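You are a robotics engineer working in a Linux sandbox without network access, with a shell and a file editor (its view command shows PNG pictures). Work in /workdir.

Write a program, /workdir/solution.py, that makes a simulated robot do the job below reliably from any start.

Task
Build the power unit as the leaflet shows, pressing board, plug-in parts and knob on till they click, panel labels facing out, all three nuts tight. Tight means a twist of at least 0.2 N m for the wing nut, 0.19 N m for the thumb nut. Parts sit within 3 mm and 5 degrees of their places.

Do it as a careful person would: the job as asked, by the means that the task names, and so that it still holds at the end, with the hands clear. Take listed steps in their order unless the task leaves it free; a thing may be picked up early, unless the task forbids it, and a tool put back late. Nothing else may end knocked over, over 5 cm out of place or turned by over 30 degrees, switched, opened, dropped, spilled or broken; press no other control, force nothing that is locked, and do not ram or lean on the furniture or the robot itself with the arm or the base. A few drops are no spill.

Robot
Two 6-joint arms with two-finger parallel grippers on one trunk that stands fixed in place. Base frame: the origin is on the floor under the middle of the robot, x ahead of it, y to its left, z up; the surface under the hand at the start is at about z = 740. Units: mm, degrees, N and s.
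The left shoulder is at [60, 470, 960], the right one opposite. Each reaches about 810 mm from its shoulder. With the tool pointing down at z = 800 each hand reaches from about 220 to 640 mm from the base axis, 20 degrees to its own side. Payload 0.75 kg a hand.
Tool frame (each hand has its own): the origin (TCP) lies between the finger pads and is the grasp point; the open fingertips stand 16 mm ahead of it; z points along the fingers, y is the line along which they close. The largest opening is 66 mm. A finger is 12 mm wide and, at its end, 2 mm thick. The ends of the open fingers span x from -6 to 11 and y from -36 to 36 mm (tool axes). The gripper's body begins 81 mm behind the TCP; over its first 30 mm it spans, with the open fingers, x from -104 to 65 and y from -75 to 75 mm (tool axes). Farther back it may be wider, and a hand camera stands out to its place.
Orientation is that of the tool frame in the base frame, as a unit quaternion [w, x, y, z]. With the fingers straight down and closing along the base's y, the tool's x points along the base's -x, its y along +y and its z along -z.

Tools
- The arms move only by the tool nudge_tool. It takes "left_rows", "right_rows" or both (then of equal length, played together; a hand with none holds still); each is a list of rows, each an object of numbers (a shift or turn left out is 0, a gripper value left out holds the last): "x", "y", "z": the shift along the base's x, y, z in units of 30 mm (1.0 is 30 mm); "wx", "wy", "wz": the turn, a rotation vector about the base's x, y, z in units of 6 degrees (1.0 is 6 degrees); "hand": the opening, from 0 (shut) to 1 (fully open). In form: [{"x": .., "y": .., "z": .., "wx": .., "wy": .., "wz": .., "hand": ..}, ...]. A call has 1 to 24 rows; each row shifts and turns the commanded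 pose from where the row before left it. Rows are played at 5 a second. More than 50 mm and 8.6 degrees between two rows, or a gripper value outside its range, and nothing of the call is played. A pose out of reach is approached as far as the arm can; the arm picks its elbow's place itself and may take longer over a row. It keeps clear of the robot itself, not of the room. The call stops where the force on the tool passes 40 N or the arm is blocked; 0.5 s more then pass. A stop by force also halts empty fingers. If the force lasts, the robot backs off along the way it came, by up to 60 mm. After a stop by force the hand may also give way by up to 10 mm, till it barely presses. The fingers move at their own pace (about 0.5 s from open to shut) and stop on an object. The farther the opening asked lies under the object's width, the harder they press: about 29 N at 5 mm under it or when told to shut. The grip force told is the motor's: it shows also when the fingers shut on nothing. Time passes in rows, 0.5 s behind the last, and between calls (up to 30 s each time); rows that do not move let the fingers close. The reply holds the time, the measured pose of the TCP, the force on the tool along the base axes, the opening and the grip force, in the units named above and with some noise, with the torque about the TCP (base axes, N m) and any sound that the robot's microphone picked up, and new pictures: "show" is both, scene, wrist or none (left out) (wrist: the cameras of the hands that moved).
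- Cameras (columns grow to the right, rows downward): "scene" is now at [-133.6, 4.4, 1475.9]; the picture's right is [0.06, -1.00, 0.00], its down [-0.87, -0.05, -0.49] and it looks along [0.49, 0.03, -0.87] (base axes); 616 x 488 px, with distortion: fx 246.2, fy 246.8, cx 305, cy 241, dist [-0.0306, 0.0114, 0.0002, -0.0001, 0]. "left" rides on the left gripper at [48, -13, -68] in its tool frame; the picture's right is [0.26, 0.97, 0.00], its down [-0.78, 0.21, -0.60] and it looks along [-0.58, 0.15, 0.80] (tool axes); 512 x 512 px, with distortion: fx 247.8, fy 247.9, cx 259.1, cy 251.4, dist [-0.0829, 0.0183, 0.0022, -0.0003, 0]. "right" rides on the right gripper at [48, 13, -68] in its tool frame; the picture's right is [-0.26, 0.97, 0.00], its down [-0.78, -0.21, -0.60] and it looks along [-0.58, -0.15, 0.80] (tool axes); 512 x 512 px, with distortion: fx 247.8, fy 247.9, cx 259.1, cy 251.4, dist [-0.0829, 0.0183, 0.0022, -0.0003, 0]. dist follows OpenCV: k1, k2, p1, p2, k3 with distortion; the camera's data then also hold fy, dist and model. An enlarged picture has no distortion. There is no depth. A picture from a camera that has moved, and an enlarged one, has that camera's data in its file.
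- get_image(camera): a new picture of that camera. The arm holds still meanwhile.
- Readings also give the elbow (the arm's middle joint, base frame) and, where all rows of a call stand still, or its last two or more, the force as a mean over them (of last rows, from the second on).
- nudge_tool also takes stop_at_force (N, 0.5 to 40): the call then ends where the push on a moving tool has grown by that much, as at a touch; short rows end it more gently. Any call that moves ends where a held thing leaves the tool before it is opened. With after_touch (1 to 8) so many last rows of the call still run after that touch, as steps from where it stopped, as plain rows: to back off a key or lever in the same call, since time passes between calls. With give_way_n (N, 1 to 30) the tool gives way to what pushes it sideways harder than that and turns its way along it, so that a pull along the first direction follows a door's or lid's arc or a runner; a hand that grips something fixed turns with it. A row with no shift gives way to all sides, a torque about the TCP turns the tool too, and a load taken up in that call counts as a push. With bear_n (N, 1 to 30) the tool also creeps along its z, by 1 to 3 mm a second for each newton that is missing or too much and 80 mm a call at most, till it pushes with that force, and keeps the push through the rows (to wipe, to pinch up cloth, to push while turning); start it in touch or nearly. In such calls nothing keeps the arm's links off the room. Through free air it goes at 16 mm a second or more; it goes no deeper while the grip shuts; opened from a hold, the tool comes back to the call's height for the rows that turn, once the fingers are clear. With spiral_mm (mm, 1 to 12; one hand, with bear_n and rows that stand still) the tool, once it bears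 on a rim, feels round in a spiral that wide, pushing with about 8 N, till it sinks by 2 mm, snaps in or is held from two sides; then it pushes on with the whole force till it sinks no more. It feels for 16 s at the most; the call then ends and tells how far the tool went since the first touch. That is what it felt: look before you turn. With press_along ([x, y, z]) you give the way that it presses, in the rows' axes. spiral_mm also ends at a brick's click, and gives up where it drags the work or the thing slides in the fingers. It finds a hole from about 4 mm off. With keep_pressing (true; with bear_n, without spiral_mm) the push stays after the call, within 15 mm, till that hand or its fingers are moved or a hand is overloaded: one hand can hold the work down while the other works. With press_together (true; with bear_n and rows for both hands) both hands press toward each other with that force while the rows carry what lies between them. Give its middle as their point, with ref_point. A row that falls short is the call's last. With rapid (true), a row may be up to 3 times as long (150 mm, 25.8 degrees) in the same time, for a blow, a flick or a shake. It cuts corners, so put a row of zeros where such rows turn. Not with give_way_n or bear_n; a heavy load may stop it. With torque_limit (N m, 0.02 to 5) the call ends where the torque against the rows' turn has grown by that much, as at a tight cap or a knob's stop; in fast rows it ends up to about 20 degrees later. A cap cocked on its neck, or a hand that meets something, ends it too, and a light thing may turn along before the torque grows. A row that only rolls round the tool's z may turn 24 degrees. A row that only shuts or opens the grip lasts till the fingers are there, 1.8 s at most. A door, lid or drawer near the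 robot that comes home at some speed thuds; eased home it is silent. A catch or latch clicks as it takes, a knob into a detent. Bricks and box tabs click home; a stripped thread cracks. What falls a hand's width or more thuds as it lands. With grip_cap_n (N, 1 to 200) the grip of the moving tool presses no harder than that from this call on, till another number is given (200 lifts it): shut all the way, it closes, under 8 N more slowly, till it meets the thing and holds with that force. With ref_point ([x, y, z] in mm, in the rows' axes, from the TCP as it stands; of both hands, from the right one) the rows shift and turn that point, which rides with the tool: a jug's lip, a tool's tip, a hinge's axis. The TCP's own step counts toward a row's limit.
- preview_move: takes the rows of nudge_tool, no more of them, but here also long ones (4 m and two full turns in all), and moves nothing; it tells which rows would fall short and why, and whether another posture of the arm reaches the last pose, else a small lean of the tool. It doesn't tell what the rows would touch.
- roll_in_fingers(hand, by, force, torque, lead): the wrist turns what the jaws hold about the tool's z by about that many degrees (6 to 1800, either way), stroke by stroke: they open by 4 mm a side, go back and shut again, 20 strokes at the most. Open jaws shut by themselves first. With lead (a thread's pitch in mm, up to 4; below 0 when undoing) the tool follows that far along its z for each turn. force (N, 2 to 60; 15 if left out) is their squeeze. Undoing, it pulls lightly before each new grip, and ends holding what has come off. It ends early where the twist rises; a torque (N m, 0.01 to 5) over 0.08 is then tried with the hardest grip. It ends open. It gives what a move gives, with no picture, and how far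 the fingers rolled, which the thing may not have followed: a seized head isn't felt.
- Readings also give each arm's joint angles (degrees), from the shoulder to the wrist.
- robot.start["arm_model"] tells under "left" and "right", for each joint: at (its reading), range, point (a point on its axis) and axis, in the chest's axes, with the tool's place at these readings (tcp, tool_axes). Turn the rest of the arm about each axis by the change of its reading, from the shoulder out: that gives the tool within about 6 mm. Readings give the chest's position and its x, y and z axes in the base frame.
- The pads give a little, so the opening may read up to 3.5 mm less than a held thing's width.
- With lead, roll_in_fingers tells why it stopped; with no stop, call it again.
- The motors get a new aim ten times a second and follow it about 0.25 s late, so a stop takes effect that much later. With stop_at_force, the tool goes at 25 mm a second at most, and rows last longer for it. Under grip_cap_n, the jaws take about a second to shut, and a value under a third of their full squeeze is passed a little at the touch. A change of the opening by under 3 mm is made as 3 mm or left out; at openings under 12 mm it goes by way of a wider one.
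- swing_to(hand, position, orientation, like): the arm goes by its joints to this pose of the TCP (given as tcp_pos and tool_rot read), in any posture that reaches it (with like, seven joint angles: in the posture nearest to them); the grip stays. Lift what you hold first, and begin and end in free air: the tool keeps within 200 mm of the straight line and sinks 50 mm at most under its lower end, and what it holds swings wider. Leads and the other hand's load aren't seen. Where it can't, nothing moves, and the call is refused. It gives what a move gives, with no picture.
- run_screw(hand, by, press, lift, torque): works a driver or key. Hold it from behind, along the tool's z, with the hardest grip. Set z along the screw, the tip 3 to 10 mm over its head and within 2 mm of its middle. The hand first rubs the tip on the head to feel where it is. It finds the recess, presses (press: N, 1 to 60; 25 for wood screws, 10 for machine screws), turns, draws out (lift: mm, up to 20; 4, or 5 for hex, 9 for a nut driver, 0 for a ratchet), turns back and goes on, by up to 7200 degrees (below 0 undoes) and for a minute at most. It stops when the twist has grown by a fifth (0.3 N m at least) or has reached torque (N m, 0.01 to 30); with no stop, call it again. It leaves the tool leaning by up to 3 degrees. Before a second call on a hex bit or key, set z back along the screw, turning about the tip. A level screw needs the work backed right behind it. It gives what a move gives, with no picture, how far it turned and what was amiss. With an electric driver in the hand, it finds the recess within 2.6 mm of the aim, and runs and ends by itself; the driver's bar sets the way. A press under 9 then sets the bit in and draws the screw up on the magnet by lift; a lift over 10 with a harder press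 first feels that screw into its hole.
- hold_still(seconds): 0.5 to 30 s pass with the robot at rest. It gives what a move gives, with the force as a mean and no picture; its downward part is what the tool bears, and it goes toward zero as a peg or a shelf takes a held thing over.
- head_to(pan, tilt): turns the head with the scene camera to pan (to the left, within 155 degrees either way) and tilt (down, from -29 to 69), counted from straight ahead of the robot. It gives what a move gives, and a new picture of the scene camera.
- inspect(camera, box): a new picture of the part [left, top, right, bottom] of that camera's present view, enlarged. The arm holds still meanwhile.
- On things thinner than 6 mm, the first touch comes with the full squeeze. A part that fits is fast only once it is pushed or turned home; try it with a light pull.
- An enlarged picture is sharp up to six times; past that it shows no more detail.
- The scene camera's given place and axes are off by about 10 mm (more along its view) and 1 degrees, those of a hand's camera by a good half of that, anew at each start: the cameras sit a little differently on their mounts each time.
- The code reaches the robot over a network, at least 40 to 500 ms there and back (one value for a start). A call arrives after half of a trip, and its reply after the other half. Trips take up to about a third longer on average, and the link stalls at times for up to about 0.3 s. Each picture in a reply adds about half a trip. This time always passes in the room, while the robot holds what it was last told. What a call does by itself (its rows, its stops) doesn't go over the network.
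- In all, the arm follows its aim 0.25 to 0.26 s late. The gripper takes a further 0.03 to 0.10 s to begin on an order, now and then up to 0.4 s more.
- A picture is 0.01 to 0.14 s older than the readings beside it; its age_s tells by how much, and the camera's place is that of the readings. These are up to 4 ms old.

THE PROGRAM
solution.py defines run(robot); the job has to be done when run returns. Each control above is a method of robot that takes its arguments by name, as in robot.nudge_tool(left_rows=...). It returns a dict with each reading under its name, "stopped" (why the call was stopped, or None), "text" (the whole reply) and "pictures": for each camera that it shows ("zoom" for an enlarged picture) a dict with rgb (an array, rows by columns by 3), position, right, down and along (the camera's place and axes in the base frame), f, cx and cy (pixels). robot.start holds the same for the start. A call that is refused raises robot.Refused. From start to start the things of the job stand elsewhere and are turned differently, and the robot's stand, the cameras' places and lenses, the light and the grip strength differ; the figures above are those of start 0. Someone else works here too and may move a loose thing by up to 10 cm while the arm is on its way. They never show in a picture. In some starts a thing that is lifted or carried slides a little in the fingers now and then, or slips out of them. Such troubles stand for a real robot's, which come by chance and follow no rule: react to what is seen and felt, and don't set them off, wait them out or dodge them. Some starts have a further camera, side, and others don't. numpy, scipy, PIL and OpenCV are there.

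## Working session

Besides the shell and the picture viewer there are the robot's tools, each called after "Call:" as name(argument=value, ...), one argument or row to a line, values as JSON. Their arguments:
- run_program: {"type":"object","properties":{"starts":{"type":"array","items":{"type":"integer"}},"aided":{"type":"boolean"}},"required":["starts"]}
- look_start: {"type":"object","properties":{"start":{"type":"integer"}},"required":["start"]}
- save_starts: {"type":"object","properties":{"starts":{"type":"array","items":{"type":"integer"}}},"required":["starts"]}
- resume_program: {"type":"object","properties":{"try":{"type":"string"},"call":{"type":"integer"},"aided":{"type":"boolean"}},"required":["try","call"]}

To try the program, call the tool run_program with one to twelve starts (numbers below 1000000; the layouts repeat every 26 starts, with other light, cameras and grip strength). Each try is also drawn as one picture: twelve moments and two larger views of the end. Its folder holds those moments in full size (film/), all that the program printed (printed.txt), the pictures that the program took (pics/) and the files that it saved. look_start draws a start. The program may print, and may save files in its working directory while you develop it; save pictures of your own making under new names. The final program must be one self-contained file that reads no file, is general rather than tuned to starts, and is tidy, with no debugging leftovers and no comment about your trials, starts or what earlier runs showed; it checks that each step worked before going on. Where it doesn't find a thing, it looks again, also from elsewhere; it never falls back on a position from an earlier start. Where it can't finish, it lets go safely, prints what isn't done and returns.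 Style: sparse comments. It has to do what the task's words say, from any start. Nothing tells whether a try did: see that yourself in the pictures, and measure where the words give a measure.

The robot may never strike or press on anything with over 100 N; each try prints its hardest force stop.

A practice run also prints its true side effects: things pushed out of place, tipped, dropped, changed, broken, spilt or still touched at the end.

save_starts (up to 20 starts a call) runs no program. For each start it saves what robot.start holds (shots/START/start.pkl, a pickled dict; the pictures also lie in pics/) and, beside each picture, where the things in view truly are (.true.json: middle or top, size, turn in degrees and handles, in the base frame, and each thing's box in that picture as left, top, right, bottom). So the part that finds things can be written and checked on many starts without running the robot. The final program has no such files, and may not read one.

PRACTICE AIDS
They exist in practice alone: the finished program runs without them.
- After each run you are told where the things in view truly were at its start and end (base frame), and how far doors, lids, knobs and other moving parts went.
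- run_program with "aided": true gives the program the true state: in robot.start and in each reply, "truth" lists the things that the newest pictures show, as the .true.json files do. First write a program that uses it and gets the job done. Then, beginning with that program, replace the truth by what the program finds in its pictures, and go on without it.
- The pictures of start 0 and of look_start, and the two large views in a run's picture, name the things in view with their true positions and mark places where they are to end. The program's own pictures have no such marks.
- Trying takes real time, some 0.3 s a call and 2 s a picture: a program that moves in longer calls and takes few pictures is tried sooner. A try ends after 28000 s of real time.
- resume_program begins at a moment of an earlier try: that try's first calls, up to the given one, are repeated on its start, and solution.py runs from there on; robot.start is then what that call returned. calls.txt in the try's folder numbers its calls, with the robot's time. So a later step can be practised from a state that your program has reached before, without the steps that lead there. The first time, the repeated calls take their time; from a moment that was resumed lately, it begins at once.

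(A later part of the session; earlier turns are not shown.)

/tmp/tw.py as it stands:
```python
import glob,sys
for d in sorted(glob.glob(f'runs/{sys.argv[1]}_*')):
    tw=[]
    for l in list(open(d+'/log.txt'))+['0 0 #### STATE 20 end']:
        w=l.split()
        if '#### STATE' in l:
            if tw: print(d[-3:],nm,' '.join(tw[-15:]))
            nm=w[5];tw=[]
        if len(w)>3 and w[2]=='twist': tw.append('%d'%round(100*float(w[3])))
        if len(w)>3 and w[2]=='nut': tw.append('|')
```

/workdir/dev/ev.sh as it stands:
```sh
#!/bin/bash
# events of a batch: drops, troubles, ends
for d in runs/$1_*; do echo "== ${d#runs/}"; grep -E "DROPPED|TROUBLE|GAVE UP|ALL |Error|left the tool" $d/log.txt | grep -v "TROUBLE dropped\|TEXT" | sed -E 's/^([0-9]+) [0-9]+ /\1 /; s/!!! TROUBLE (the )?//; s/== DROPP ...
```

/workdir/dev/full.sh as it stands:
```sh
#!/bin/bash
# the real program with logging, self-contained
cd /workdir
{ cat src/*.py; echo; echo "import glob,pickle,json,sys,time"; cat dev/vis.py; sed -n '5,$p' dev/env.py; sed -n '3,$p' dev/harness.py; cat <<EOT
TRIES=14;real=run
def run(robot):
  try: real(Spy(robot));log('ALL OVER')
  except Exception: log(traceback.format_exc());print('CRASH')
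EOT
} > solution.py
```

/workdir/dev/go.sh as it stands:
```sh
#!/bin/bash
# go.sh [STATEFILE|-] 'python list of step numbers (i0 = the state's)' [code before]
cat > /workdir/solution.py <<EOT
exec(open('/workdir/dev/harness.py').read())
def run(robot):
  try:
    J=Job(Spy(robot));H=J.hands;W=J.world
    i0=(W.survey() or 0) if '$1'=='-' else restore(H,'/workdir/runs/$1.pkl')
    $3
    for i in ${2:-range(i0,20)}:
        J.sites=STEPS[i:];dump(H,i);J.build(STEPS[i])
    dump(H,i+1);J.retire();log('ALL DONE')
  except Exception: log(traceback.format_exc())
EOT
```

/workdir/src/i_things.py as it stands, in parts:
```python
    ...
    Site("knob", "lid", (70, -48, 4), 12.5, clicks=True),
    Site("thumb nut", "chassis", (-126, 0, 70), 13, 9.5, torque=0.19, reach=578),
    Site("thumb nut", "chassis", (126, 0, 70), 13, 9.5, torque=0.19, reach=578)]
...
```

View /workdir/pics/c1.png

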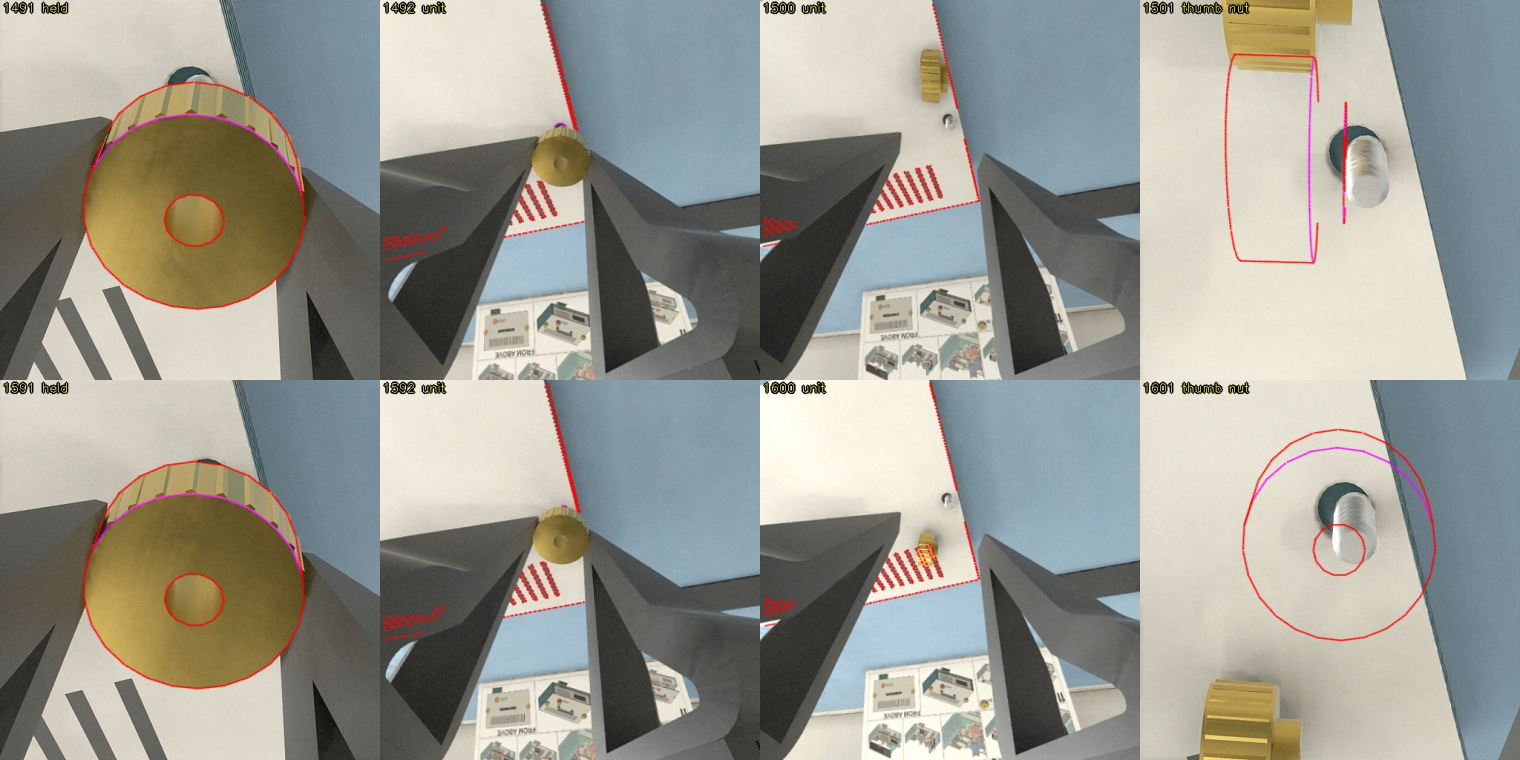

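```bash
cd /workdir && sed -i 's/13, 9.5, torque=0.19/13, 8.2, torque=0.19/' src/i_things.py && python3 dev/lint.py && bash dev/go.sh 061_start430/state89 '[1,2]'
```

```text
attr? {'from_matrix', 'CORNER', 'create_group', 'SPREAD', 'askew', 'setter', 'CELLS', 'from_rotvec', 'as_rotvec'}
name? set() unused set()
2886 lines; long: 0
```

Call:
resume_program(
  try="061_start430",
  call=89,
)

```text
start 430: the program ran to its end; ended at 477 s after 251 calls; force stops 0; side effects: none; picture: runs/062_start430/film.png
truly, at the start (base frame, mm): unit chassis middle [460.0, 299.0, 781.0], turned -74.0 degrees; white transformer seat middle [275.0, 427.0, 747.0], turned -82.0 degrees; ring transformer middle [262.0, 334.0, 755.0], turned -83.0 degrees; clamp disc middle [290.0, 252.0, 744.0], turned -93.0 degrees; case fan middle [336.0, -176.0, 765.0], turned -152.0 degrees; white front panel middle [490.0, 605.0, 775.0], turned -90.0 degrees; black rear panel middle [530.0, 605.0, 775.0], turned -90.0 degrees; unit lid middle [342.0, 685.0, 753.0], turned -82.0 degrees; main board middle [571.0, 29.0, 752.0], turned -99.0 degrees; blue capacitor middle [333.0, -81.0, 752.0], turned -27.0 degrees; blue capacitor middle [395.0, -157.0, 752.0], turned 63.0 degrees; yellow choke middle [416.0, 50.0, 751.0], turned 131.0 degrees; red relay middle [443.0, -243.0, 751.0], turned 133.0 degrees; black heat sink middle [229.0, 85.0, 756.0], turned -75.0 degrees; white fuse middle [276.0, 75.0, 755.0], turned -90.0 degrees; white fuse middle [312.0, 75.0, 755.0], turned -90.0 degrees
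truly, at the end (base frame, mm): unit chassis middle [461.0, 298.0, 781.0], turned -74.0 degrees; white transformer seat middle [486.0, 388.0, 753.0], turned -81.0 degrees; ring transformer middle [487.0, 388.0, 764.0], turned -101.0 degrees; clamp disc middle [290.0, 252.0, 744.0], turned -93.0 degrees; case fan middle [336.0, -176.0, 765.0], turned -152.0 degrees; white front panel middle [490.0, 605.0, 775.0], turned -90.0 degrees; black rear panel middle [530.0, 605.0, 775.0], turned -90.0 degrees; unit lid middle [342.0, 685.0, 753.0], turned -82.0 degrees; main board middle [485.0, 264.0, 764.0], turned -74.0 degrees; blue capacitor middle [333.0, -81.0, 752.0], turned -27.0 degrees; blue capacitor middle [395.0, -157.0, 752.0], turned 63.0 degrees; yellow choke middle [416.0, 50.0, 751.0], turned 131.0 degrees; red relay middle [443.0, -243.0, 751.0], turned 133.0 degrees; black heat sink middle [229.0, 85.0, 756.0], turned -75.0 degrees; white fuse middle [276.0, 75.0, 755.0], turned -90.0 degrees; white fuse middle [312.0, 75.0, 755.0], turned -90.0 degrees
```

```bash
cd /workdir && grep -v " unit \|play" runs/062_start430/log.txt | cut -c1-150 | head -70
```

```text
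89 0 #### STATE 1 board
92 156 == pick board 2.60 left 22 29.88
94 161 sight board 0.17 0.22 449 [-6.3 1.1 0.0 0.0 0.0 0.5]
94 161 !!! TROUBLE the board is not where it was
103 180 search board [(0.69, 646, 15, 752)]
103 180 == pick board 10.04 left 22 49.77
105 184 sight board 0.84 0.50 548 [0.7 -0.0 -0.1 -0.5 -0.3 -0.1]
109 189 at [-1.2 1.2 -1.1 0.0 -0.1 0.3]
110 190 grip 25.80 31.60
112 192 held 0.68 494 [-0.0 -0.4 -0.3 -0.3 -0.3 -0.3] 25.80
112 192 put 2.88 False [524.0 848.0 740.0]
115 200 held 0.62 496 [0.0 -0.0 0.0 0.0 0.0 -0.0] 25.80
120 206 down [-1.0 -2.2 -0.7 0.0 -0.2 0.3]
125 214 == pick board 0.41 left 22 10.03
127 219 sight board 0.86 0.63 578 [-0.9 -2.4 -0.4 -0.1 -0.0 -0.3]
131 224 at [-0.8 -0.2 -0.1 0.0 0.1 0.1]
132 225 grip 23.40 30.80
134 226 held 0.82 446 [0.3 -0.9 0.2 -0.1 0.1 -0.0] 23.40
134 226 put 0.30 True [488.8 262.2 750.8]
136 232 held 0.81 444 [0.0 -0.0 -0.0 0.0 0.0 0.0] 23.40
140 236 held 0.82 446 [0.0 -0.0 -0.0 -0.0 0.0 0.0] 23.40
142 238 at [0.1 0.3 -0.5 -0.2 -0.5 0.4]
146 243 at [-0.8 0.1 -0.7 -0.4 -0.1 0.4]
150 248 at [0.2 0.1 -0.5 -0.2 -0.0 0.9]
152 250 sunk [1.2 0.2 8.5 -0.1 -0.3 0.5]
153 253 wiggled [1.9 0.1 8.3 -0.0 -0.4 -0.0]
155 255 held 0.80 451 [0.2 0.1 -0.0 -0.2 0.7 -0.0] 23.40
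159 258 held 0.80 450 [0.0 -0.0 0.0 0.0 -0.0 -0.0] 23.40
161 260 at [-0.1 0.9 -0.3 0.4 -0.1 0.2]
165 265 at [-0.0 0.4 0.2 -0.0 0.0 0.1]
168 268 sunk [0.3 0.5 6.5 -0.1 -0.1 0.2]
169 271 wiggled [1.2 1.4 6.2 -0.0 -0.3 0.0]
171 273 held 0.79 452 [-0.1 0.5 0.3 -1.4 -0.6 -0.0] 23.40
175 277 held 0.76 454 [-0.0 -0.0 0.0 0.1 -0.2 -0.1] 23.40
177 278 at [0.2 0.0 -0.6 -0.2 -0.0 0.6]
181 284 at [0.5 0.2 0.1 -0.0 -0.6 -0.2]
184 286 sunk [1.2 -0.1 6.9 -0.0 -0.6 -0.1]
185 290 wiggled [0.9 0.4 6.2 0.2 -0.6 0.0]
187 292 held 0.81 456 [0.0 -0.3 -0.2 0.5 0.7 -1.0] 23.40
191 295 held 0.82 452 [-0.0 -0.0 0.0 -0.0 -0.0 -0.0] 23.40
193 297 at [-0.5 0.1 0.5 0.0 -0.0 0.5]
197 302 at [0.2 0.4 1.4 0.0 -0.1 -0.1]
201 305 sunk [-1.0 0.1 5.6 -0.0 -0.3 0.3]
202 309 wiggled [-2.5 0.2 1.8 0.1 0.1 0.3]
203 310 sunk [-2.4 0.3 1.7 0.1 0.1 0.4]
204 312 push 8 [-2.1 0.2 1.6 0.2 0.1 0.4] [-3.7 1.9 7.5]
205 312 held 0.77 460 [1.2 -0.4 -0.9 1.3 3.4 -0.4] 23.40
206 315 push 14 [-3.1 -0.6 2.2 -1.9 3.0 0.6] [-7.9 3.3 12.0]
207 315 held 0.77 449 [0.0 0.0 -0.0 -0.0 0.1 0.0] 23.40
208 318 push 20 [-3.2 -0.5 2.2 -1.8 3.1 0.7] [-5.9 4.4 11.1]
209 318 held 0.78 452 [0.0 0.0 -0.0 -0.0 0.1 0.1] 23.40
210 320 push 26 [-2.9 -0.5 2.1 -1.7 3.3 0.7] [-2.0 0.5 10.5]
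211 320 held 0.77 453 [0.0 0.0 -0.0 0.0 0.0 0.0] 23.40
216 325 sight board 0.87 0.57 559 [0.1 -0.7 0.0 -2.3 -4.7 -0.1]
216 325 check [-3.4 -4.2 2.3 -3.6 -1.1 -0.0] 
224 336 press 12 [1.8 0.1 0.9 0.1 -0.3 0.3] [-0.1 0.6 9.7]
225 338 press 18 [1.5 0.5 0.9 0.1 -0.2 0.3] [-3.7 2.4 9.0]
226 340 press 24 [1.4 0.6 0.9 -0.0 -0.2 0.4] [-2.6 2.2 11.1]
227 343 press 29 [1.5 0.7 0.9 -0.1 -0.2 0.5] [-1.6 0.9 10.2]
228 345 press 34 [1.3 0.8 0.8 -0.3 -0.0 0.5] [-0.6 -0.5 9.0]
233 349 sight board 0.86 0.58 585 [0.1 0.0 0.1 -0.0 0.0 0.1]
233 349 check [-3.6 -5.2 3.2 -3.7 -0.8 -0.0] 
233 349 !!! TROUBLE the board does not sit right
236 353 == pick board 0.07 left 22 4.01
238 359 sight board 0.85 0.53 593 [-0.5 -0.6 0.0 -0.1 0.2 0.1]
242 364 at [-0.2 -0.9 -0.5 -0.2 -0.2 0.1]
243 365 grip 21.30 30.80
245 368 held 0.81 506 [0.2 0.0 -0.1 0.1 0.2 0.1] 21.30
245 368 put 0.04 True [486.7 259.9 752.6]
247 370 held 0.82 504 [-0.0 0.0 -0.0 -0.0 -0.0 0.0] 21.30
```

```bash
cd /workdir && bash dev/full.sh
```

```text
(no output)
```

Call:
run_program(
  starts=[435,436,437,438,439,440,441,442,443,444,445,446],
)

```text
start 435: the program ran to its end; ended at 2427 s after 1786 calls; force stops 0; side effects: none; picture: runs/063_start435/film.png
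truly, at the start (base frame, mm): unit chassis middle [446.0, 150.0, 781.0], turned -90.0 degrees; white transformer seat middle [300.0, 163.0, 747.0], turned -92.0 degrees; ring transformer middle [584.0, 228.0, 755.0], turned 2.0 degrees; clamp disc middle [296.0, 84.0, 744.0], turned 11.0 degrees; case fan middle [609.0, -296.0, 765.0], turned -134.0 degrees; white front panel middle [490.0, 455.0, 775.0], turned -90.0 degrees; black rear panel middle [530.0, 455.0, 775.0], turned -90.0 degrees; unit lid middle [352.0, 493.0, 753.0], turned 78.0 degrees; main board middle [526.0, -79.0, 752.0], turned -86.0 degrees; blue capacitor middle [417.0, -150.0, 752.0], turned 167.0 degrees; blue capacitor middle [367.0, -354.0, 752.0], turned -12.0 degrees; yellow choke middle [352.0, -287.0, 751.0], turned -164.0 degrees; red relay middle [460.0, -234.0, 751.0], turned -144.0 degrees; black heat sink middle [258.0, -211.0, 756.0], turned 125.0 degrees; white fuse middle [276.0, -75.0, 755.0], turned -90.0 degrees; white fuse middle [312.0, -75.0, 755.0], turned -90.0 degrees
truly, at the end (base frame, mm): unit chassis middle [393.0, 172.0, 781.0], turned -114.0 degrees; ring transformer middle [469.0, 224.0, 764.0], turned 16.0 degrees; white front panel middle [337.0, 197.0, 777.0], turned -115.0 degrees; unit lid middle [407.0, 166.0, 821.0], turned -114.0 degrees; main board middle [390.0, 130.0, 764.0], turned -114.0 degrees; thumb nut middle [458.0, 281.0, 817.0], turned 128.0 degrees; thumb nut middle [354.0, 52.0, 817.0], turned -156.0 degrees; orange knob middle [335.0, 122.0, 822.0], turned -130.0 degrees; green terminal plug middle [288.0, 143.0, 758.0], turned -113.0 degrees

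start 436: the program ran to its end; ended at 2789 s after 1821 calls; force stops 0; side effects: none; picture: runs/063_start436/film.png
truly, at the start (base frame, mm): unit chassis middle [502.0, 48.0, 781.0], turned -75.0 degrees; white transformer seat middle [314.0, 243.0, 747.0], turned 58.0 degrees; ring transformer middle [305.0, 49.0, 755.0], turned -101.0 degrees; clamp disc middle [245.0, -65.0, 744.0], turned 123.0 degrees; case fan middle [300.0, -333.0, 765.0], turned -174.0 degrees; white front panel middle [490.0, 355.0, 775.0], turned -90.0 degrees; black rear panel middle [530.0, 355.0, 775.0], turned -90.0 degrees; unit lid middle [346.0, 461.0, 753.0], turned 85.0 degrees; main board middle [562.0, -198.0, 752.0], turned -88.0 degrees; blue capacitor middle [424.0, -246.0, 752.0], turned -2.0 degrees; blue capacitor middle [395.0, -315.0, 752.0], turned 135.0 degrees; yellow choke middle [580.0, -433.0, 751.0], turned 78.0 degrees; red relay middle [694.0, -323.0, 751.0], turned 175.0 degrees; black heat sink middle [366.0, -159.0, 756.0], turned 98.0 degrees; white fuse middle [276.0, -175.0, 755.0], turned -90.0 degrees; white fuse middle [312.0, -175.0, 755.0], turned -90.0 degrees
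truly, at the end (base frame, mm): unit chassis middle [351.0, 46.0, 781.0], turned -65.0 degrees; white front panel middle [296.0, 20.0, 777.0], turned -65.0 degrees; unit lid middle [364.0, 52.0, 821.0], turned -65.0 degrees; main board middle [381.0, 16.0, 764.0], turned -65.0 degrees; thumb nut middle [310.0, 166.0, 817.0], turned -154.0 degrees; thumb nut middle [418.0, -62.0, 817.0], turned 53.0 degrees; orange knob middle [351.0, -31.0, 822.0], turned 101.0 degrees; green terminal plug middle [305.0, -53.0, 758.0], turned -65.0 degrees

start 437: the program ran to its end; ended at 2777 s after 2009 calls; force stops 0; side effects: none; picture: runs/063_start437/film.png
truly, at the start (base frame, mm): unit chassis middle [476.0, 252.0, 781.0], turned -91.0 degrees; white transformer seat middle [314.0, 355.0, 747.0], turned -93.0 degrees; ring transformer middle [312.0, 274.0, 755.0], turned -154.0 degrees; clamp disc middle [316.0, 174.0, 744.0], turned -50.0 degrees; case fan middle [498.0, -160.0, 765.0], turned 28.0 degrees; white front panel middle [540.0, 555.0, 775.0], turned -90.0 degrees; black rear panel middle [580.0, 555.0, 775.0], turned -90.0 degrees; unit lid middle [361.0, 569.0, 753.0], turned -95.0 degrees; main board middle [633.0, -66.0, 752.0], turned -165.0 degrees; blue capacitor middle [414.0, 67.0, 752.0], turned -44.0 degrees; blue capacitor middle [634.0, 92.0, 752.0], turned -111.0 degrees; yellow choke middle [286.0, -219.0, 751.0], turned 157.0 degrees; red relay middle [432.0, 1.0, 751.0], turned -148.0 degrees; black heat sink middle [341.0, -82.0, 756.0], turned 45.0 degrees; white fuse middle [326.0, 25.0, 755.0], turned -90.0 degrees; white fuse middle [362.0, 25.0, 755.0], turned -90.0 degrees
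truly, at the end (base frame, mm): unit chassis middle [428.0, 266.0, 781.0], turned -69.0 degrees; white transformer seat middle [443.0, 357.0, 753.0], turned -149.0 degrees; ring transformer middle [444.0, 357.0, 764.0], turned -160.0 degrees; clamp disc middle [443.0, 358.0, 783.0], turned -51.0 degrees; case fan middle [375.0, 331.0, 771.0], turned -68.0 degrees; white front panel middle [372.0, 243.0, 777.0], turned -69.0 degrees; black rear panel middle [511.0, 298.0, 777.0], turned -69.0 degrees; unit lid middle [441.0, 269.0, 821.0], turned -69.0 degrees; main board middle [456.0, 234.0, 764.0], turned -69.0 degrees; black heat sink middle [506.0, 217.0, 770.0], turned 111.0 degrees; thumb nut middle [395.0, 388.0, 817.0], turned 13.0 degrees; thumb nut middle [488.0, 154.0, 817.0], turned -80.0 degrees; orange knob middle [422.0, 187.0, 822.0], turned 102.0 degrees; green terminal plug middle [376.0, 170.0, 758.0], turned -68.0 degrees

start 438: the program ran to its end; ended at 2816 s after 2210 calls; force stops 0; side effects: none; picture: runs/063_start438/film.png
truly, at the start (base frame, mm): unit chassis middle [453.0, 154.0, 781.0], turned -89.0 degrees; white transformer seat middle [268.0, 220.0, 747.0], turned -101.0 degrees; ring transformer middle [269.0, 101.0, 755.0], turned -127.0 degrees; clamp disc middle [404.0, -164.0, 744.0], turned 48.0 degrees; case fan middle [480.0, -336.0, 765.0], turned 54.0 degrees; white front panel middle [490.0, 455.0, 775.0], turned -90.0 degrees; black rear panel middle [530.0, 455.0, 775.0], turned -90.0 degrees; unit lid middle [339.0, 453.0, 753.0], turned -100.0 degrees; main board middle [530.0, -121.0, 752.0], turned -83.0 degrees; blue capacitor middle [287.0, -236.0, 752.0], turned 150.0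 degrees; blue capacitor middle [545.0, -293.0, 752.0], turned 149.0 degrees; yellow choke middle [588.0, 66.0, 751.0], turned 120.0 degrees; red relay middle [355.0, -372.0, 751.0], turned 152.0 degrees; black heat sink middle [412.0, -248.0, 756.0], turned 179.0 degrees; white fuse middle [276.0, -75.0, 755.0], turned -90.0 degrees; white fuse middle [312.0, -75.0, 755.0], turned -90.0 degrees
truly, at the end (base frame, mm): unit chassis middle [397.0, 169.0, 781.0], turned -88.0 degrees; white front panel middle [337.0, 166.0, 777.0], turned -88.0 degrees; unit lid middle [412.0, 169.0, 821.0], turned -88.0 degrees; main board middle [413.0, 129.0, 764.0], turned -87.0 degrees; thumb nut middle [406.0, 295.0, 817.0], turned 109.0 degrees; thumb nut middle [417.0, 43.0, 817.0], turned -9.0 degrees; orange knob middle [367.0, 97.0, 822.0], turned 135.0 degrees; green terminal plug middle [316.0, 95.0, 758.0], turned -87.0 degrees

start 439: the program ran to its end; ended at 2942 s after 1954 calls; force stops 0; side effects: none; picture: runs/063_start439/film.png
truly, at the start (base frame, mm): unit chassis middle [484.0, 144.0, 781.0], turned -179.0 degrees; white transformer seat middle [270.0, 214.0, 747.0], turned 96.0 degrees; ring transformer middle [275.0, 102.0, 755.0], turned -167.0 degrees; clamp disc middle [275.0, -11.0, 744.0], turned 98.0 degrees; case fan middle [377.0, -82.0, 765.0], turned -61.0 degrees; white front panel middle [490.0, 405.0, 775.0], turned -90.0 degrees; black rear panel middle [530.0, 405.0, 775.0], turned -90.0 degrees; unit lid middle [352.0, 415.0, 753.0], turned 82.0 degrees; main board middle [533.0, -126.0, 752.0], turned -101.0 degrees; blue capacitor middle [705.0, -271.0, 752.0], turned -85.0 degrees; blue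 capacitor middle [429.0, -258.0, 752.0], turned 42.0 degrees; yellow choke middle [513.0, -282.0, 751.0], turned -5.0 degrees; red relay middle [294.0, -247.0, 751.0], turned 64.0 degrees; black heat sink middle [369.0, -276.0, 756.0], turned -87.0 degrees; white fuse middle [276.0, -125.0, 755.0], turned -90.0 degrees; white fuse middle [312.0, -125.0, 755.0], turned -90.0 degrees
truly, at the end (base frame, mm): unit chassis middle [415.0, 170.0, 781.0], turned -161.0 degrees; unit lid middle [419.0, 157.0, 821.0], turned -161.0 degrees; thumb nut middle [539.0, 199.0, 817.0], turned 52.0 degrees; thumb nut middle [301.0, 115.0, 817.0], turned -113.0 degrees; orange knob middle [337.0, 179.0, 822.0], turned -144.0 degrees; green terminal plug middle [322.0, 226.0, 758.0], turned -161.0 degrees

start 440: the program ran to its end; ended at 3028 s after 1940 calls; force stops 0; side effects: none; picture: runs/063_start440/film.png
truly, at the start (base frame, mm): unit chassis middle [481.0, 72.0, 781.0], turned 8.0 degrees; white transformer seat middle [386.0, 234.0, 747.0], turned -90.0 degrees; ring transformer middle [276.0, 81.0, 755.0], turned -19.0 degrees; clamp disc middle [474.0, 233.0, 744.0], turned -111.0 degrees; case fan middle [406.0, -214.0, 765.0], turned 96.0 degrees; white front panel middle [490.0, 405.0, 775.0], turned -90.0 degrees; black rear panel middle [530.0, 405.0, 775.0], turned -90.0 degrees; unit lid middle [323.0, 425.0, 753.0], turned -79.0 degrees; main board middle [515.0, -133.0, 752.0], turned -92.0 degrees; blue capacitor middle [538.0, -389.0, 752.0], turned -106.0 degrees; blue capacitor middle [283.0, -368.0, 752.0], turned 91.0 degrees; yellow choke middle [443.0, -398.0, 751.0], turned 74.0 degrees; red relay middle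 [365.0, -280.0, 751.0], turned 96.0 degrees; black heat sink middle [577.0, -269.0, 756.0], turned -39.0 degrees; white fuse middle [276.0, -125.0, 755.0], turned -90.0 degrees; white fuse middle [312.0, -125.0, 755.0], turned -90.0 degrees
truly, at the end (base frame, mm): unit chassis middle [379.0, 95.0, 781.0], turned 3.0 degrees; white transformer seat middle [297.0, 139.0, 753.0], turned -94.0 degrees; ring transformer middle [297.0, 138.0, 764.0], turned 24.0 degrees; clamp disc middle [297.0, 139.0, 783.0], turned -93.0 degrees; case fan middle [301.0, 65.0, 771.0], turned 3.0 degrees; white front panel middle [382.0, 35.0, 777.0], turned 3.0 degrees; black rear panel middle [374.0, 184.0, 777.0], turned 3.0 degrees; unit lid middle [379.0, 109.0, 821.0], turned 3.0 degrees; main board middle [418.0, 112.0, 764.0], turned 3.0 degrees; blue capacitor middle [366.0, 149.0, 776.0], turned 3.0 degrees; blue capacitor middle [368.0, 111.0, 776.0], turned 3.0 degrees; yellow choke middle [372.0, 71.0, 765.0], turned 3.0 degrees; red relay middle [414.0, 69.0, 770.0], turned 3.0 degrees; black heat sink middle [450.0, 153.0, 770.0], turned -177.0 degrees; white fuse middle [463.0, 74.0, 766.0], turned -177.0 degrees; white fuse middle [461.0, 106.0, 766.0], turned 3.0 degrees

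start 441: the program ran to its end; ended at 2603 s after 1941 calls; force stops 0; side effects: none; picture: runs/063_start441/film.png
truly, at the start (base frame, mm): unit chassis middle [520.0, 168.0, 781.0], turned -178.0 degrees; white transformer seat middle [332.0, 250.0, 747.0], turned -91.0 degrees; ring transformer middle [348.0, 336.0, 755.0], turned 7.0 degrees; clamp disc middle [291.0, 174.0, 744.0], turned 110.0 degrees; case fan middle [468.0, 8.0, 765.0], turned -16.0 degrees; white front panel middle [540.0, 455.0, 775.0], turned -90.0 degrees; black rear panel middle [580.0, 455.0, 775.0], turned -90.0 degrees; unit lid middle [380.0, 540.0, 753.0], turned 113.0 degrees; main board middle [593.0, -91.0, 752.0], turned -97.0 degrees; blue capacitor middle [256.0, -40.0, 752.0], turned 171.0 degrees; blue capacitor middle [458.0, -124.0, 761.0], turned -65.0 degrees; yellow choke middle [472.0, -300.0, 751.0], turned -26.0 degrees; red relay middle [364.0, -196.0, 751.0], turned -177.0 degrees; black heat sink middle [430.0, -223.0, 756.0], turned 130.0 degrees; white fuse middle [326.0, -75.0, 755.0], turned -90.0 degrees; white fuse middle [362.0, -75.0, 755.0], turned -90.0 degrees
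truly, at the end (base frame, mm): unit chassis middle [436.0, 244.0, 781.0], turned 153.0 degrees; ring transformer middle [487.0, 164.0, 764.0], turned 91.0 degrees; white front panel middle [464.0, 298.0, 777.0], turned 153.0 degrees; black rear panel middle [396.0, 165.0, 777.0], turned 153.0 degrees; unit lid middle [430.0, 232.0, 821.0], turned 153.0 degrees; main board middle [394.0, 250.0, 764.0], turned 153.0 degrees; black heat sink middle [346.0, 230.0, 770.0], turned 153.0 degrees; thumb nut middle [317.0, 289.0, 817.0], turned -111.0 degrees; thumb nut middle [542.0, 175.0, 817.0], turned -158.0 degrees; orange knob middle [390.0, 307.0, 822.0], turned -60.0 degrees

start 442: the program ran to its end; ended at 2934 s after 1825 calls; force stops 1, the hardest at 40 N; side effects: none; picture: runs/063_start442/film.png
truly, at the start (base frame, mm): unit chassis middle [486.0, 263.0, 781.0], turned -96.0 degrees; white transformer seat middle [269.0, 414.0, 747.0], turned -168.0 degrees; ring transformer middle [315.0, 256.0, 755.0], turned -89.0 degrees; clamp disc middle [353.0, -60.0, 744.0], turned 168.0 degrees; case fan middle [296.0, -135.0, 765.0], turned -46.0 degrees; white front panel middle [490.0, 555.0, 775.0], turned -90.0 degrees; black rear panel middle [530.0, 555.0, 775.0], turned -90.0 degrees; unit lid middle [346.0, 636.0, 753.0], turned -79.0 degrees; main board middle [530.0, 7.0, 752.0], turned -87.0 degrees; blue capacitor middle [426.0, 49.0, 752.0], turned 85.0 degrees; blue capacitor middle [465.0, -240.0, 752.0], turned 132.0 degrees; yellow choke middle [353.0, -271.0, 751.0], turned 86.0 degrees; red relay middle [572.0, -174.0, 751.0], turned 159.0 degrees; black heat sink middle [398.0, -164.0, 756.0], turned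 60.0 degrees; white fuse middle [276.0, 25.0, 755.0], turned -90.0 degrees; white fuse middle [312.0, 25.0, 755.0], turned -90.0 degrees
truly, at the end (base frame, mm): unit chassis middle [483.0, 264.0, 781.0], turned -96.0 degrees; white transformer seat middle [539.0, 338.0, 753.0], turned 151.0 degrees; ring transformer middle [539.0, 337.0, 764.0], turned -150.0 degrees; case fan middle [466.0, 346.0, 771.0], turned -96.0 degrees; white front panel middle [423.0, 271.0, 777.0], turned -96.0 degrees; black rear panel middle [571.0, 255.0, 777.0], turned -96.0 degrees; unit lid middle [497.0, 262.0, 821.0], turned -97.0 degrees; main board middle [492.0, 223.0, 764.0], turned -96.0 degrees; blue capacitor middle [537.0, 268.0, 776.0], turned -96.0 degrees; black heat sink middle [529.0, 185.0, 770.0], turned -96.0 degrees; thumb nut middle [483.0, 137.0, 817.0], turned 11.0 degrees; thumb nut middle [511.0, 388.0, 817.0], turned 24.0 degrees; orange knob middle [441.0, 198.0, 822.0], turned -173.0 degrees; green terminal plug middle [392.0, 204.0, 758.0], turned -97.0 degrees

start 443: the program ran to its end; ended at 2893 s after 1984 calls; force stops 0; side effects: none; picture: runs/063_start443/film.png
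truly, at the start (base frame, mm): unit chassis middle [435.0, 113.0, 781.0], turned -93.0 degrees; white transformer seat middle [272.0, 227.0, 747.0], turned 21.0 degrees; ring transformer middle [590.0, 285.0, 755.0], turned 113.0 degrees; clamp disc middle [261.0, -9.0, 744.0], turned 97.0 degrees; case fan middle [512.0, -414.0, 765.0], turned -19.0 degrees; white front panel middle [490.0, 405.0, 775.0], turned -90.0 degrees; black rear panel middle [530.0, 405.0, 775.0], turned -90.0 degrees; unit lid middle [333.0, 426.0, 753.0], turned -91.0 degrees; main board middle [528.0, -149.0, 752.0], turned 31.0 degrees; blue capacitor middle [590.0, 140.0, 752.0], turned 117.0 degrees; blue capacitor middle [257.0, 132.0, 752.0], turned 141.0 degrees; yellow choke middle [239.0, -233.0, 751.0], turned -81.0 degrees; red relay middle [336.0, -290.0, 751.0], turned -131.0 degrees; black heat sink middle [271.0, -359.0, 756.0], turned -137.0 degrees; white fuse middle [276.0, -125.0, 755.0], turned -90.0 degrees; white fuse middle [312.0, -125.0, 755.0], turned -90.0 degrees
truly, at the end (base frame, mm): unit chassis middle [357.0, 75.0, 781.0], turned -76.0 degrees; white front panel middle [298.0, 61.0, 777.0], turned -76.0 degrees; unit lid middle [372.0, 78.0, 821.0], turned -76.0 degrees; thumb nut middle [402.0, -44.0, 817.0], turned -148.0 degrees; thumb nut middle [340.0, 200.0, 817.0], turned 62.0 degrees; orange knob middle [343.0, -1.0, 822.0], turned 117.0 degrees; green terminal plug middle [293.0, -14.0, 758.0], turned -76.0 degrees

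start 444: the program ran to its end; ended at 2345 s after 1874 calls; force stops 0; side effects: none; picture: runs/063_start444/film.png
truly, at the start (base frame, mm): unit chassis middle [519.0, 204.0, 781.0], turned -92.0 degrees; white transformer seat middle [363.0, 311.0, 747.0], turned -173.0 degrees; ring transformer middle [310.0, 222.0, 755.0], turned 27.0 degrees; clamp disc middle [355.0, 69.0, 744.0], turned -96.0 degrees; case fan middle [671.0, -180.0, 765.0], turned -2.0 degrees; white front panel middle [490.0, 505.0, 775.0], turned -90.0 degrees; black rear panel middle [530.0, 505.0, 775.0], turned -90.0 degrees; unit lid middle [336.0, 560.0, 753.0], turned -63.0 degrees; main board middle [505.0, -42.0, 752.0], turned -70.0 degrees; blue capacitor middle [372.0, -19.0, 752.0], turned -168.0 degrees; blue capacitor middle [498.0, -286.0, 752.0], turned 63.0 degrees; yellow choke middle [297.0, -180.0, 751.0], turned 153.0 degrees; red relay middle [628.0, -88.0, 751.0], turned -40.0 degrees; black heat sink middle [420.0, -207.0, 756.0], turned -49.0 degrees; white fuse middle [276.0, -25.0, 755.0], turned -90.0 degrees; white fuse middle [312.0, -25.0, 755.0], turned -90.0 degrees
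truly, at the end (base frame, mm): unit chassis middle [432.0, 214.0, 781.0], turned -81.0 degrees; white front panel middle [372.0, 204.0, 777.0], turned -81.0 degrees; unit lid middle [447.0, 215.0, 821.0], turned -81.0 degrees; thumb nut middle [465.0, 91.0, 817.0], turned 116.0 degrees; thumb nut middle [428.0, 341.0, 817.0], turned -5.0 degrees; orange knob middle [410.0, 138.0, 822.0], turned 11.0 degrees; green terminal plug middle [360.0, 132.0, 758.0], turned -81.0 degrees

start 445: the program ran to its end; ended at 2730 s after 1882 calls; force stops 0; side effects: none; picture: runs/063_start445/film.png
truly, at the start (base frame, mm): unit chassis middle [448.0, 90.0, 781.0], turned -91.0 degrees; white transformer seat middle [299.0, 203.0, 747.0], turned -74.0 degrees; ring transformer middle [263.0, 105.0, 755.0], turned 6.0 degrees; clamp disc middle [288.0, 17.0, 744.0], turned 101.0 degrees; case fan middle [635.0, -119.0, 765.0], turned 110.0 degrees; white front panel middle [490.0, 405.0, 775.0], turned -90.0 degrees; black rear panel middle [530.0, 405.0, 775.0], turned -90.0 degrees; unit lid middle [346.0, 428.0, 753.0], turned 74.0 degrees; main board middle [515.0, -145.0, 752.0], turned -90.0 degrees; blue capacitor middle [412.0, -129.0, 752.0], turned 130.0 degrees; blue capacitor middle [653.0, -293.0, 752.0], turned -66.0 degrees; yellow choke middle [358.0, -324.0, 751.0], turned -69.0 degrees; red relay middle [498.0, -388.0, 751.0], turned -78.0 degrees; black heat sink middle [502.0, -320.0, 756.0], turned -93.0 degrees; white fuse middle [276.0, -125.0, 755.0], turned -90.0 degrees; white fuse middle [312.0, -125.0, 755.0], turned -90.0 degrees
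truly, at the end (base frame, mm): unit chassis middle [344.0, 99.0, 781.0], turned -87.0 degrees; white front panel middle [284.0, 96.0, 777.0], turned -87.0 degrees; unit lid middle [359.0, 99.0, 821.0], turned -87.0 degrees; thumb nut middle [366.0, -26.0, 817.0], turned 111.0 degrees; thumb nut middle [351.0, 225.0, 817.0], turned -176.0 degrees; orange knob middle [316.0, 26.0, 822.0], turned -164.0 degrees; green terminal plug middle [264.0, 24.0, 758.0], turned -87.0 degrees

start 446: the program ran to its end; ended at 2859 s after 1895 calls; force stops 0; side effects: none; picture: runs/063_start446/film.png
truly, at the start (base frame, mm): unit chassis middle [448.0, 115.0, 781.0], turned -85.0 degrees; white transformer seat middle [255.0, 197.0, 747.0], turned -101.0 degrees; ring transformer middle [250.0, 119.0, 755.0], turned -170.0 degrees; clamp disc middle [254.0, 32.0, 744.0], turned -88.0 degrees; case fan middle [635.0, -223.0, 765.0], turned -84.0 degrees; white front panel middle [490.0, 405.0, 775.0], turned -90.0 degrees; black rear panel middle [530.0, 405.0, 775.0], turned -90.0 degrees; unit lid middle [345.0, 416.0, 753.0], turned -86.0 degrees; main board middle [510.0, -132.0, 752.0], turned -93.0 degrees; blue capacitor middle [622.0, -13.0, 752.0], turned 37.0 degrees; blue capacitor middle [614.0, -154.0, 752.0], turned -103.0 degrees; yellow choke middle [536.0, -284.0, 751.0], turned 26.0 degrees; red relay middle [406.0, -305.0, 751.0], turned -7.0 degrees; black heat sink middle [275.0, -249.0, 756.0], turned 76.0 degrees; white fuse middle [276.0, -125.0, 755.0], turned -90.0 degrees; white fuse middle [312.0, -125.0, 755.0], turned -90.0 degrees
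truly, at the end (base frame, mm): unit chassis middle [364.0, 127.0, 781.0], turned -102.0 degrees; white front panel middle [305.0, 140.0, 777.0], turned -102.0 degrees; unit lid middle [377.0, 123.0, 821.0], turned -102.0 degrees; thumb nut middle [352.0, 0.0, 817.0], turned -130.0 degrees; thumb nut middle [404.0, 247.0, 817.0], turned 67.0 degrees; orange knob middle [316.0, 64.0, 822.0], turned -119.0 degrees; green terminal plug middle [268.0, 75.0, 758.0], turned -102.0 degrees
```

```bash
cd /workdir; bash dev/ev.sh 063 | cut -c1-420; python3 dev/nm.py 063 | cut -c1-250; python3 /tmp/tw.py 063 | cut -c1-220; for d in runs/063*; do echo -n "$(grep -c 'TEXT.*heard: .*snap' $d/log.txt) "; done; echo; grep -h "heard" runs/06[13]*/log.txt | grep TEXT | sed 's/.*heard/heard/' | sort | uniq -c
```

```text
== 063_start435
1786 ALL OVER;
== 063_start436
1821 ALL OVER;
== 063_start437
62 fingers do not get down round the seat;66 seat is not where it was;671 left the held thing left the tool;2009 ALL OVER;
== 063_start438
1195 front panel has turned in the fingers;1267 front panel has turned in the fingers;1286 front panel does not go into the rack;1358 front panel has turned in the fingers;1430 front panel has turned in the fingers;2210 ALL OVER;
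== 063_start439
607 choke is not where it was;643 unit is not where it was;1205 left the held thing left the tool;1216 front panel is not where it was;1954 ALL OVER;
== 063_start440
100 transformer is not where it was;699 left arm fell short (out of reach);1299 lid does not go in;1651 right the held thing left the tool;1940 ALL OVER;
== 063_start441
1255 rear panel has turned in the fingers;1941 ALL OVER;
== 063_start442
134 transformer is not where it was;811 right the force on the tool passed its limit at 40 N (the readings;1825 ALL OVER;
== 063_start443
1699 thumb nut does not go in;1984 ALL OVER;
== 063_start444
226 wing nut is not where it was;1874 ALL OVER;
== 063_start445
1882 ALL OVER;
== 063_start446
58 seat is not where it was;1895 ALL OVER;
survey 276 56:445:board 57:445:board 59:444:board 61:440:board 61:444:board 63:446:board 63:446:board
margin 78 12:442:rack 18:437:rack 21:439:fan 22:436:wing  22:443:rack 25:442:wing  26:446:fan
sight 1101 0.0:439:607:choke 0.0:442:134:transformer 0.0:444:226:wing 0.0:446:58:seat 0.02:437:66:seat 0.02:440:100:transformer 0.42:439:1216:front
held 1200 0.0:442:815:relay 0.33:437:1211:termi 0.41:438:1072:termi 0.41:445:992:termi 0.42:438:1048:termi 0.44:435:587:choke 0.44:436:970:termi
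unit 854 0.0:435:1184:lid 0.0:435:1189:lid 0.0:435:1210:lid 0.0:436:1212:lid 0.0:436:1216:lid 0.0:436:1237:lid 0.0:437:1425:lid
check 241 -6.8:439:1453:thumb -6.6:437:1799:thumb -6.5:438:1989:thumb -6.5:439:1732:thumb -6.5:443:1771:thumb -6.4:435:1578:thumb -6.4:438:1719:thumb
push 288 -26:438:capac -26:442:capac -26:445:capac -26:446:capac -26:446:choke -20:435:board -20:435:choke
twist wing  12 0.28:439:3 0.28:445:3 0.29:436:4 0.29:438:3 0.3:441:2 0.3:443:2 0.34:440:3
panel 41 0.48:445:1109 0.52:436:1083 0.67:440:1217 0.68:441:1254 0.68:446:1193 0.69:437:1332 0.69:439:1283
twist thumb 24 0.22:446:4 0.26:438:2 0.26:439:3 0.26:442:3 0.27:437:3 0.27:438:4 0.27:439:2
press 2 -18:438:capac -12:438:capac
435 wing 9 6 1 | 3 0 -4 2 9 -7 6 16 23 26 38
435 thumb 1 3 3 7 6 1 -1 9 15 6 7 16 15 17 30
435 thumb -6 -1 7 4 2 0 2 2 2 -1 1 5 2 24 31
436 wing -4 -1 | 10 6 -2 12 18 20 16 16 22 19 25 29
436 thumb 3 -1 1 2 2 4 0 -5 2 13 7 20 14 20 30
436 thumb -3 -2 1 1 2 19 24 22 24 | 15 4 16 24 29
437 wing -1 -5 | -4 3 -3 -8 -3 7 15 20 25 28 22 35
437 thumb -7 -8 -3 -7 1 2 5 0 -12 -11 2 -8 -8 15 30
437 thumb 0 -2 -3 -4 0 2 1 2 4 6 1 2 20 27 27
438 wing | 0 -4 3 4 14 6 -2 -8 17 9 16 23 27 29
438 thumb 1 -8 9 -3 6 -1 5 1 -6 17 24 26 27 21 9
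438 thumb -2 -3 0 2 1 -1 1 -3 0 3 16 16 24 26 19
439 wing | 1 -7 -2 3 13 11 -1 -5 11 14 16 20 24 28
439 thumb 3 3 -1 -1 0 0 -3 -5 3 4 11 16 15 24 27
439 thumb -4 1 -2 -9 -7 -8 -3 -8 3 5 16 23 25 26 14
440 wing | -5 -6 0 -4 15 4 5 5 17 12 17 20 25 34
440 thumb -8 -2 -2 -7 -9 -11 2 4 -2 -3 15 12 19 26 28
440 thumb 6 3 2 3 0 -3 2 4 18 18 8 11 19 21 29
441 wing -1 3 2 | 6 3 2 0 2 0 0 8 13 22 30
441 thumb -6 -1 2 -3 -6 -5 -1 2 2 -1 -1 13 15 16 28
441 thumb -1 -4 -8 -2 6 -8 -5 9 -2 8 13 7 19 17 33
442 wing 6 -1 -4 4 8 -4 11 18 17 16 18 15 20 28 43
442 thumb 1 -12 -8 -10 -6 -6 6 14 | 15 18 26 21 22 1
442 thumb -2 -3 -3 2 -1 5 0 -5 -10 2 1 6 25 26 30
443 wing -3 -4 -3 -2 7 -1 15 23 16 | | 4 -8 -12 30
443 thumb 4 0 2 -5 0 -1 3 -4 -14 -8 -7 -8 19 18 31
443 thumb -6 -1 -1 -2 3 0 1 2 7 -2 11 16 19 23 27
444 wing | 1 -4 -1 0 12 6 9 16 17 16 18 23 26 35
444 thumb 2 4 8 0 -8 -5 -10 -8 -3 -5 -4 13 27 23 35
444 thumb -4 2 1 -3 3 2 -1 10 15 15 7 15 16 23 31
445 wing 2 3 2 | 2 2 4 5 10 -3 9 6 24 27 28
445 thumb -1 -6 -11 -9 -9 3 3 16 2 8 15 21 27 23 19
445 thumb 4 0 -3 -3 0 0 0 21 | 7 9 16 23 27 29
446 wing 4 -1 | -2 2 3 4 2 2 7 16 19 26 24 39
446 thumb -6 -2 2 -1 -1 -4 5 1 15 7 7 16 10 21 28
446 thumb 1 -2 1 -4 -2 -4 -3 10 15 18 22 21 22 20 12
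10 10 10 10 10 10 10 10 10 10 10 10 
    230 heard: snap
```

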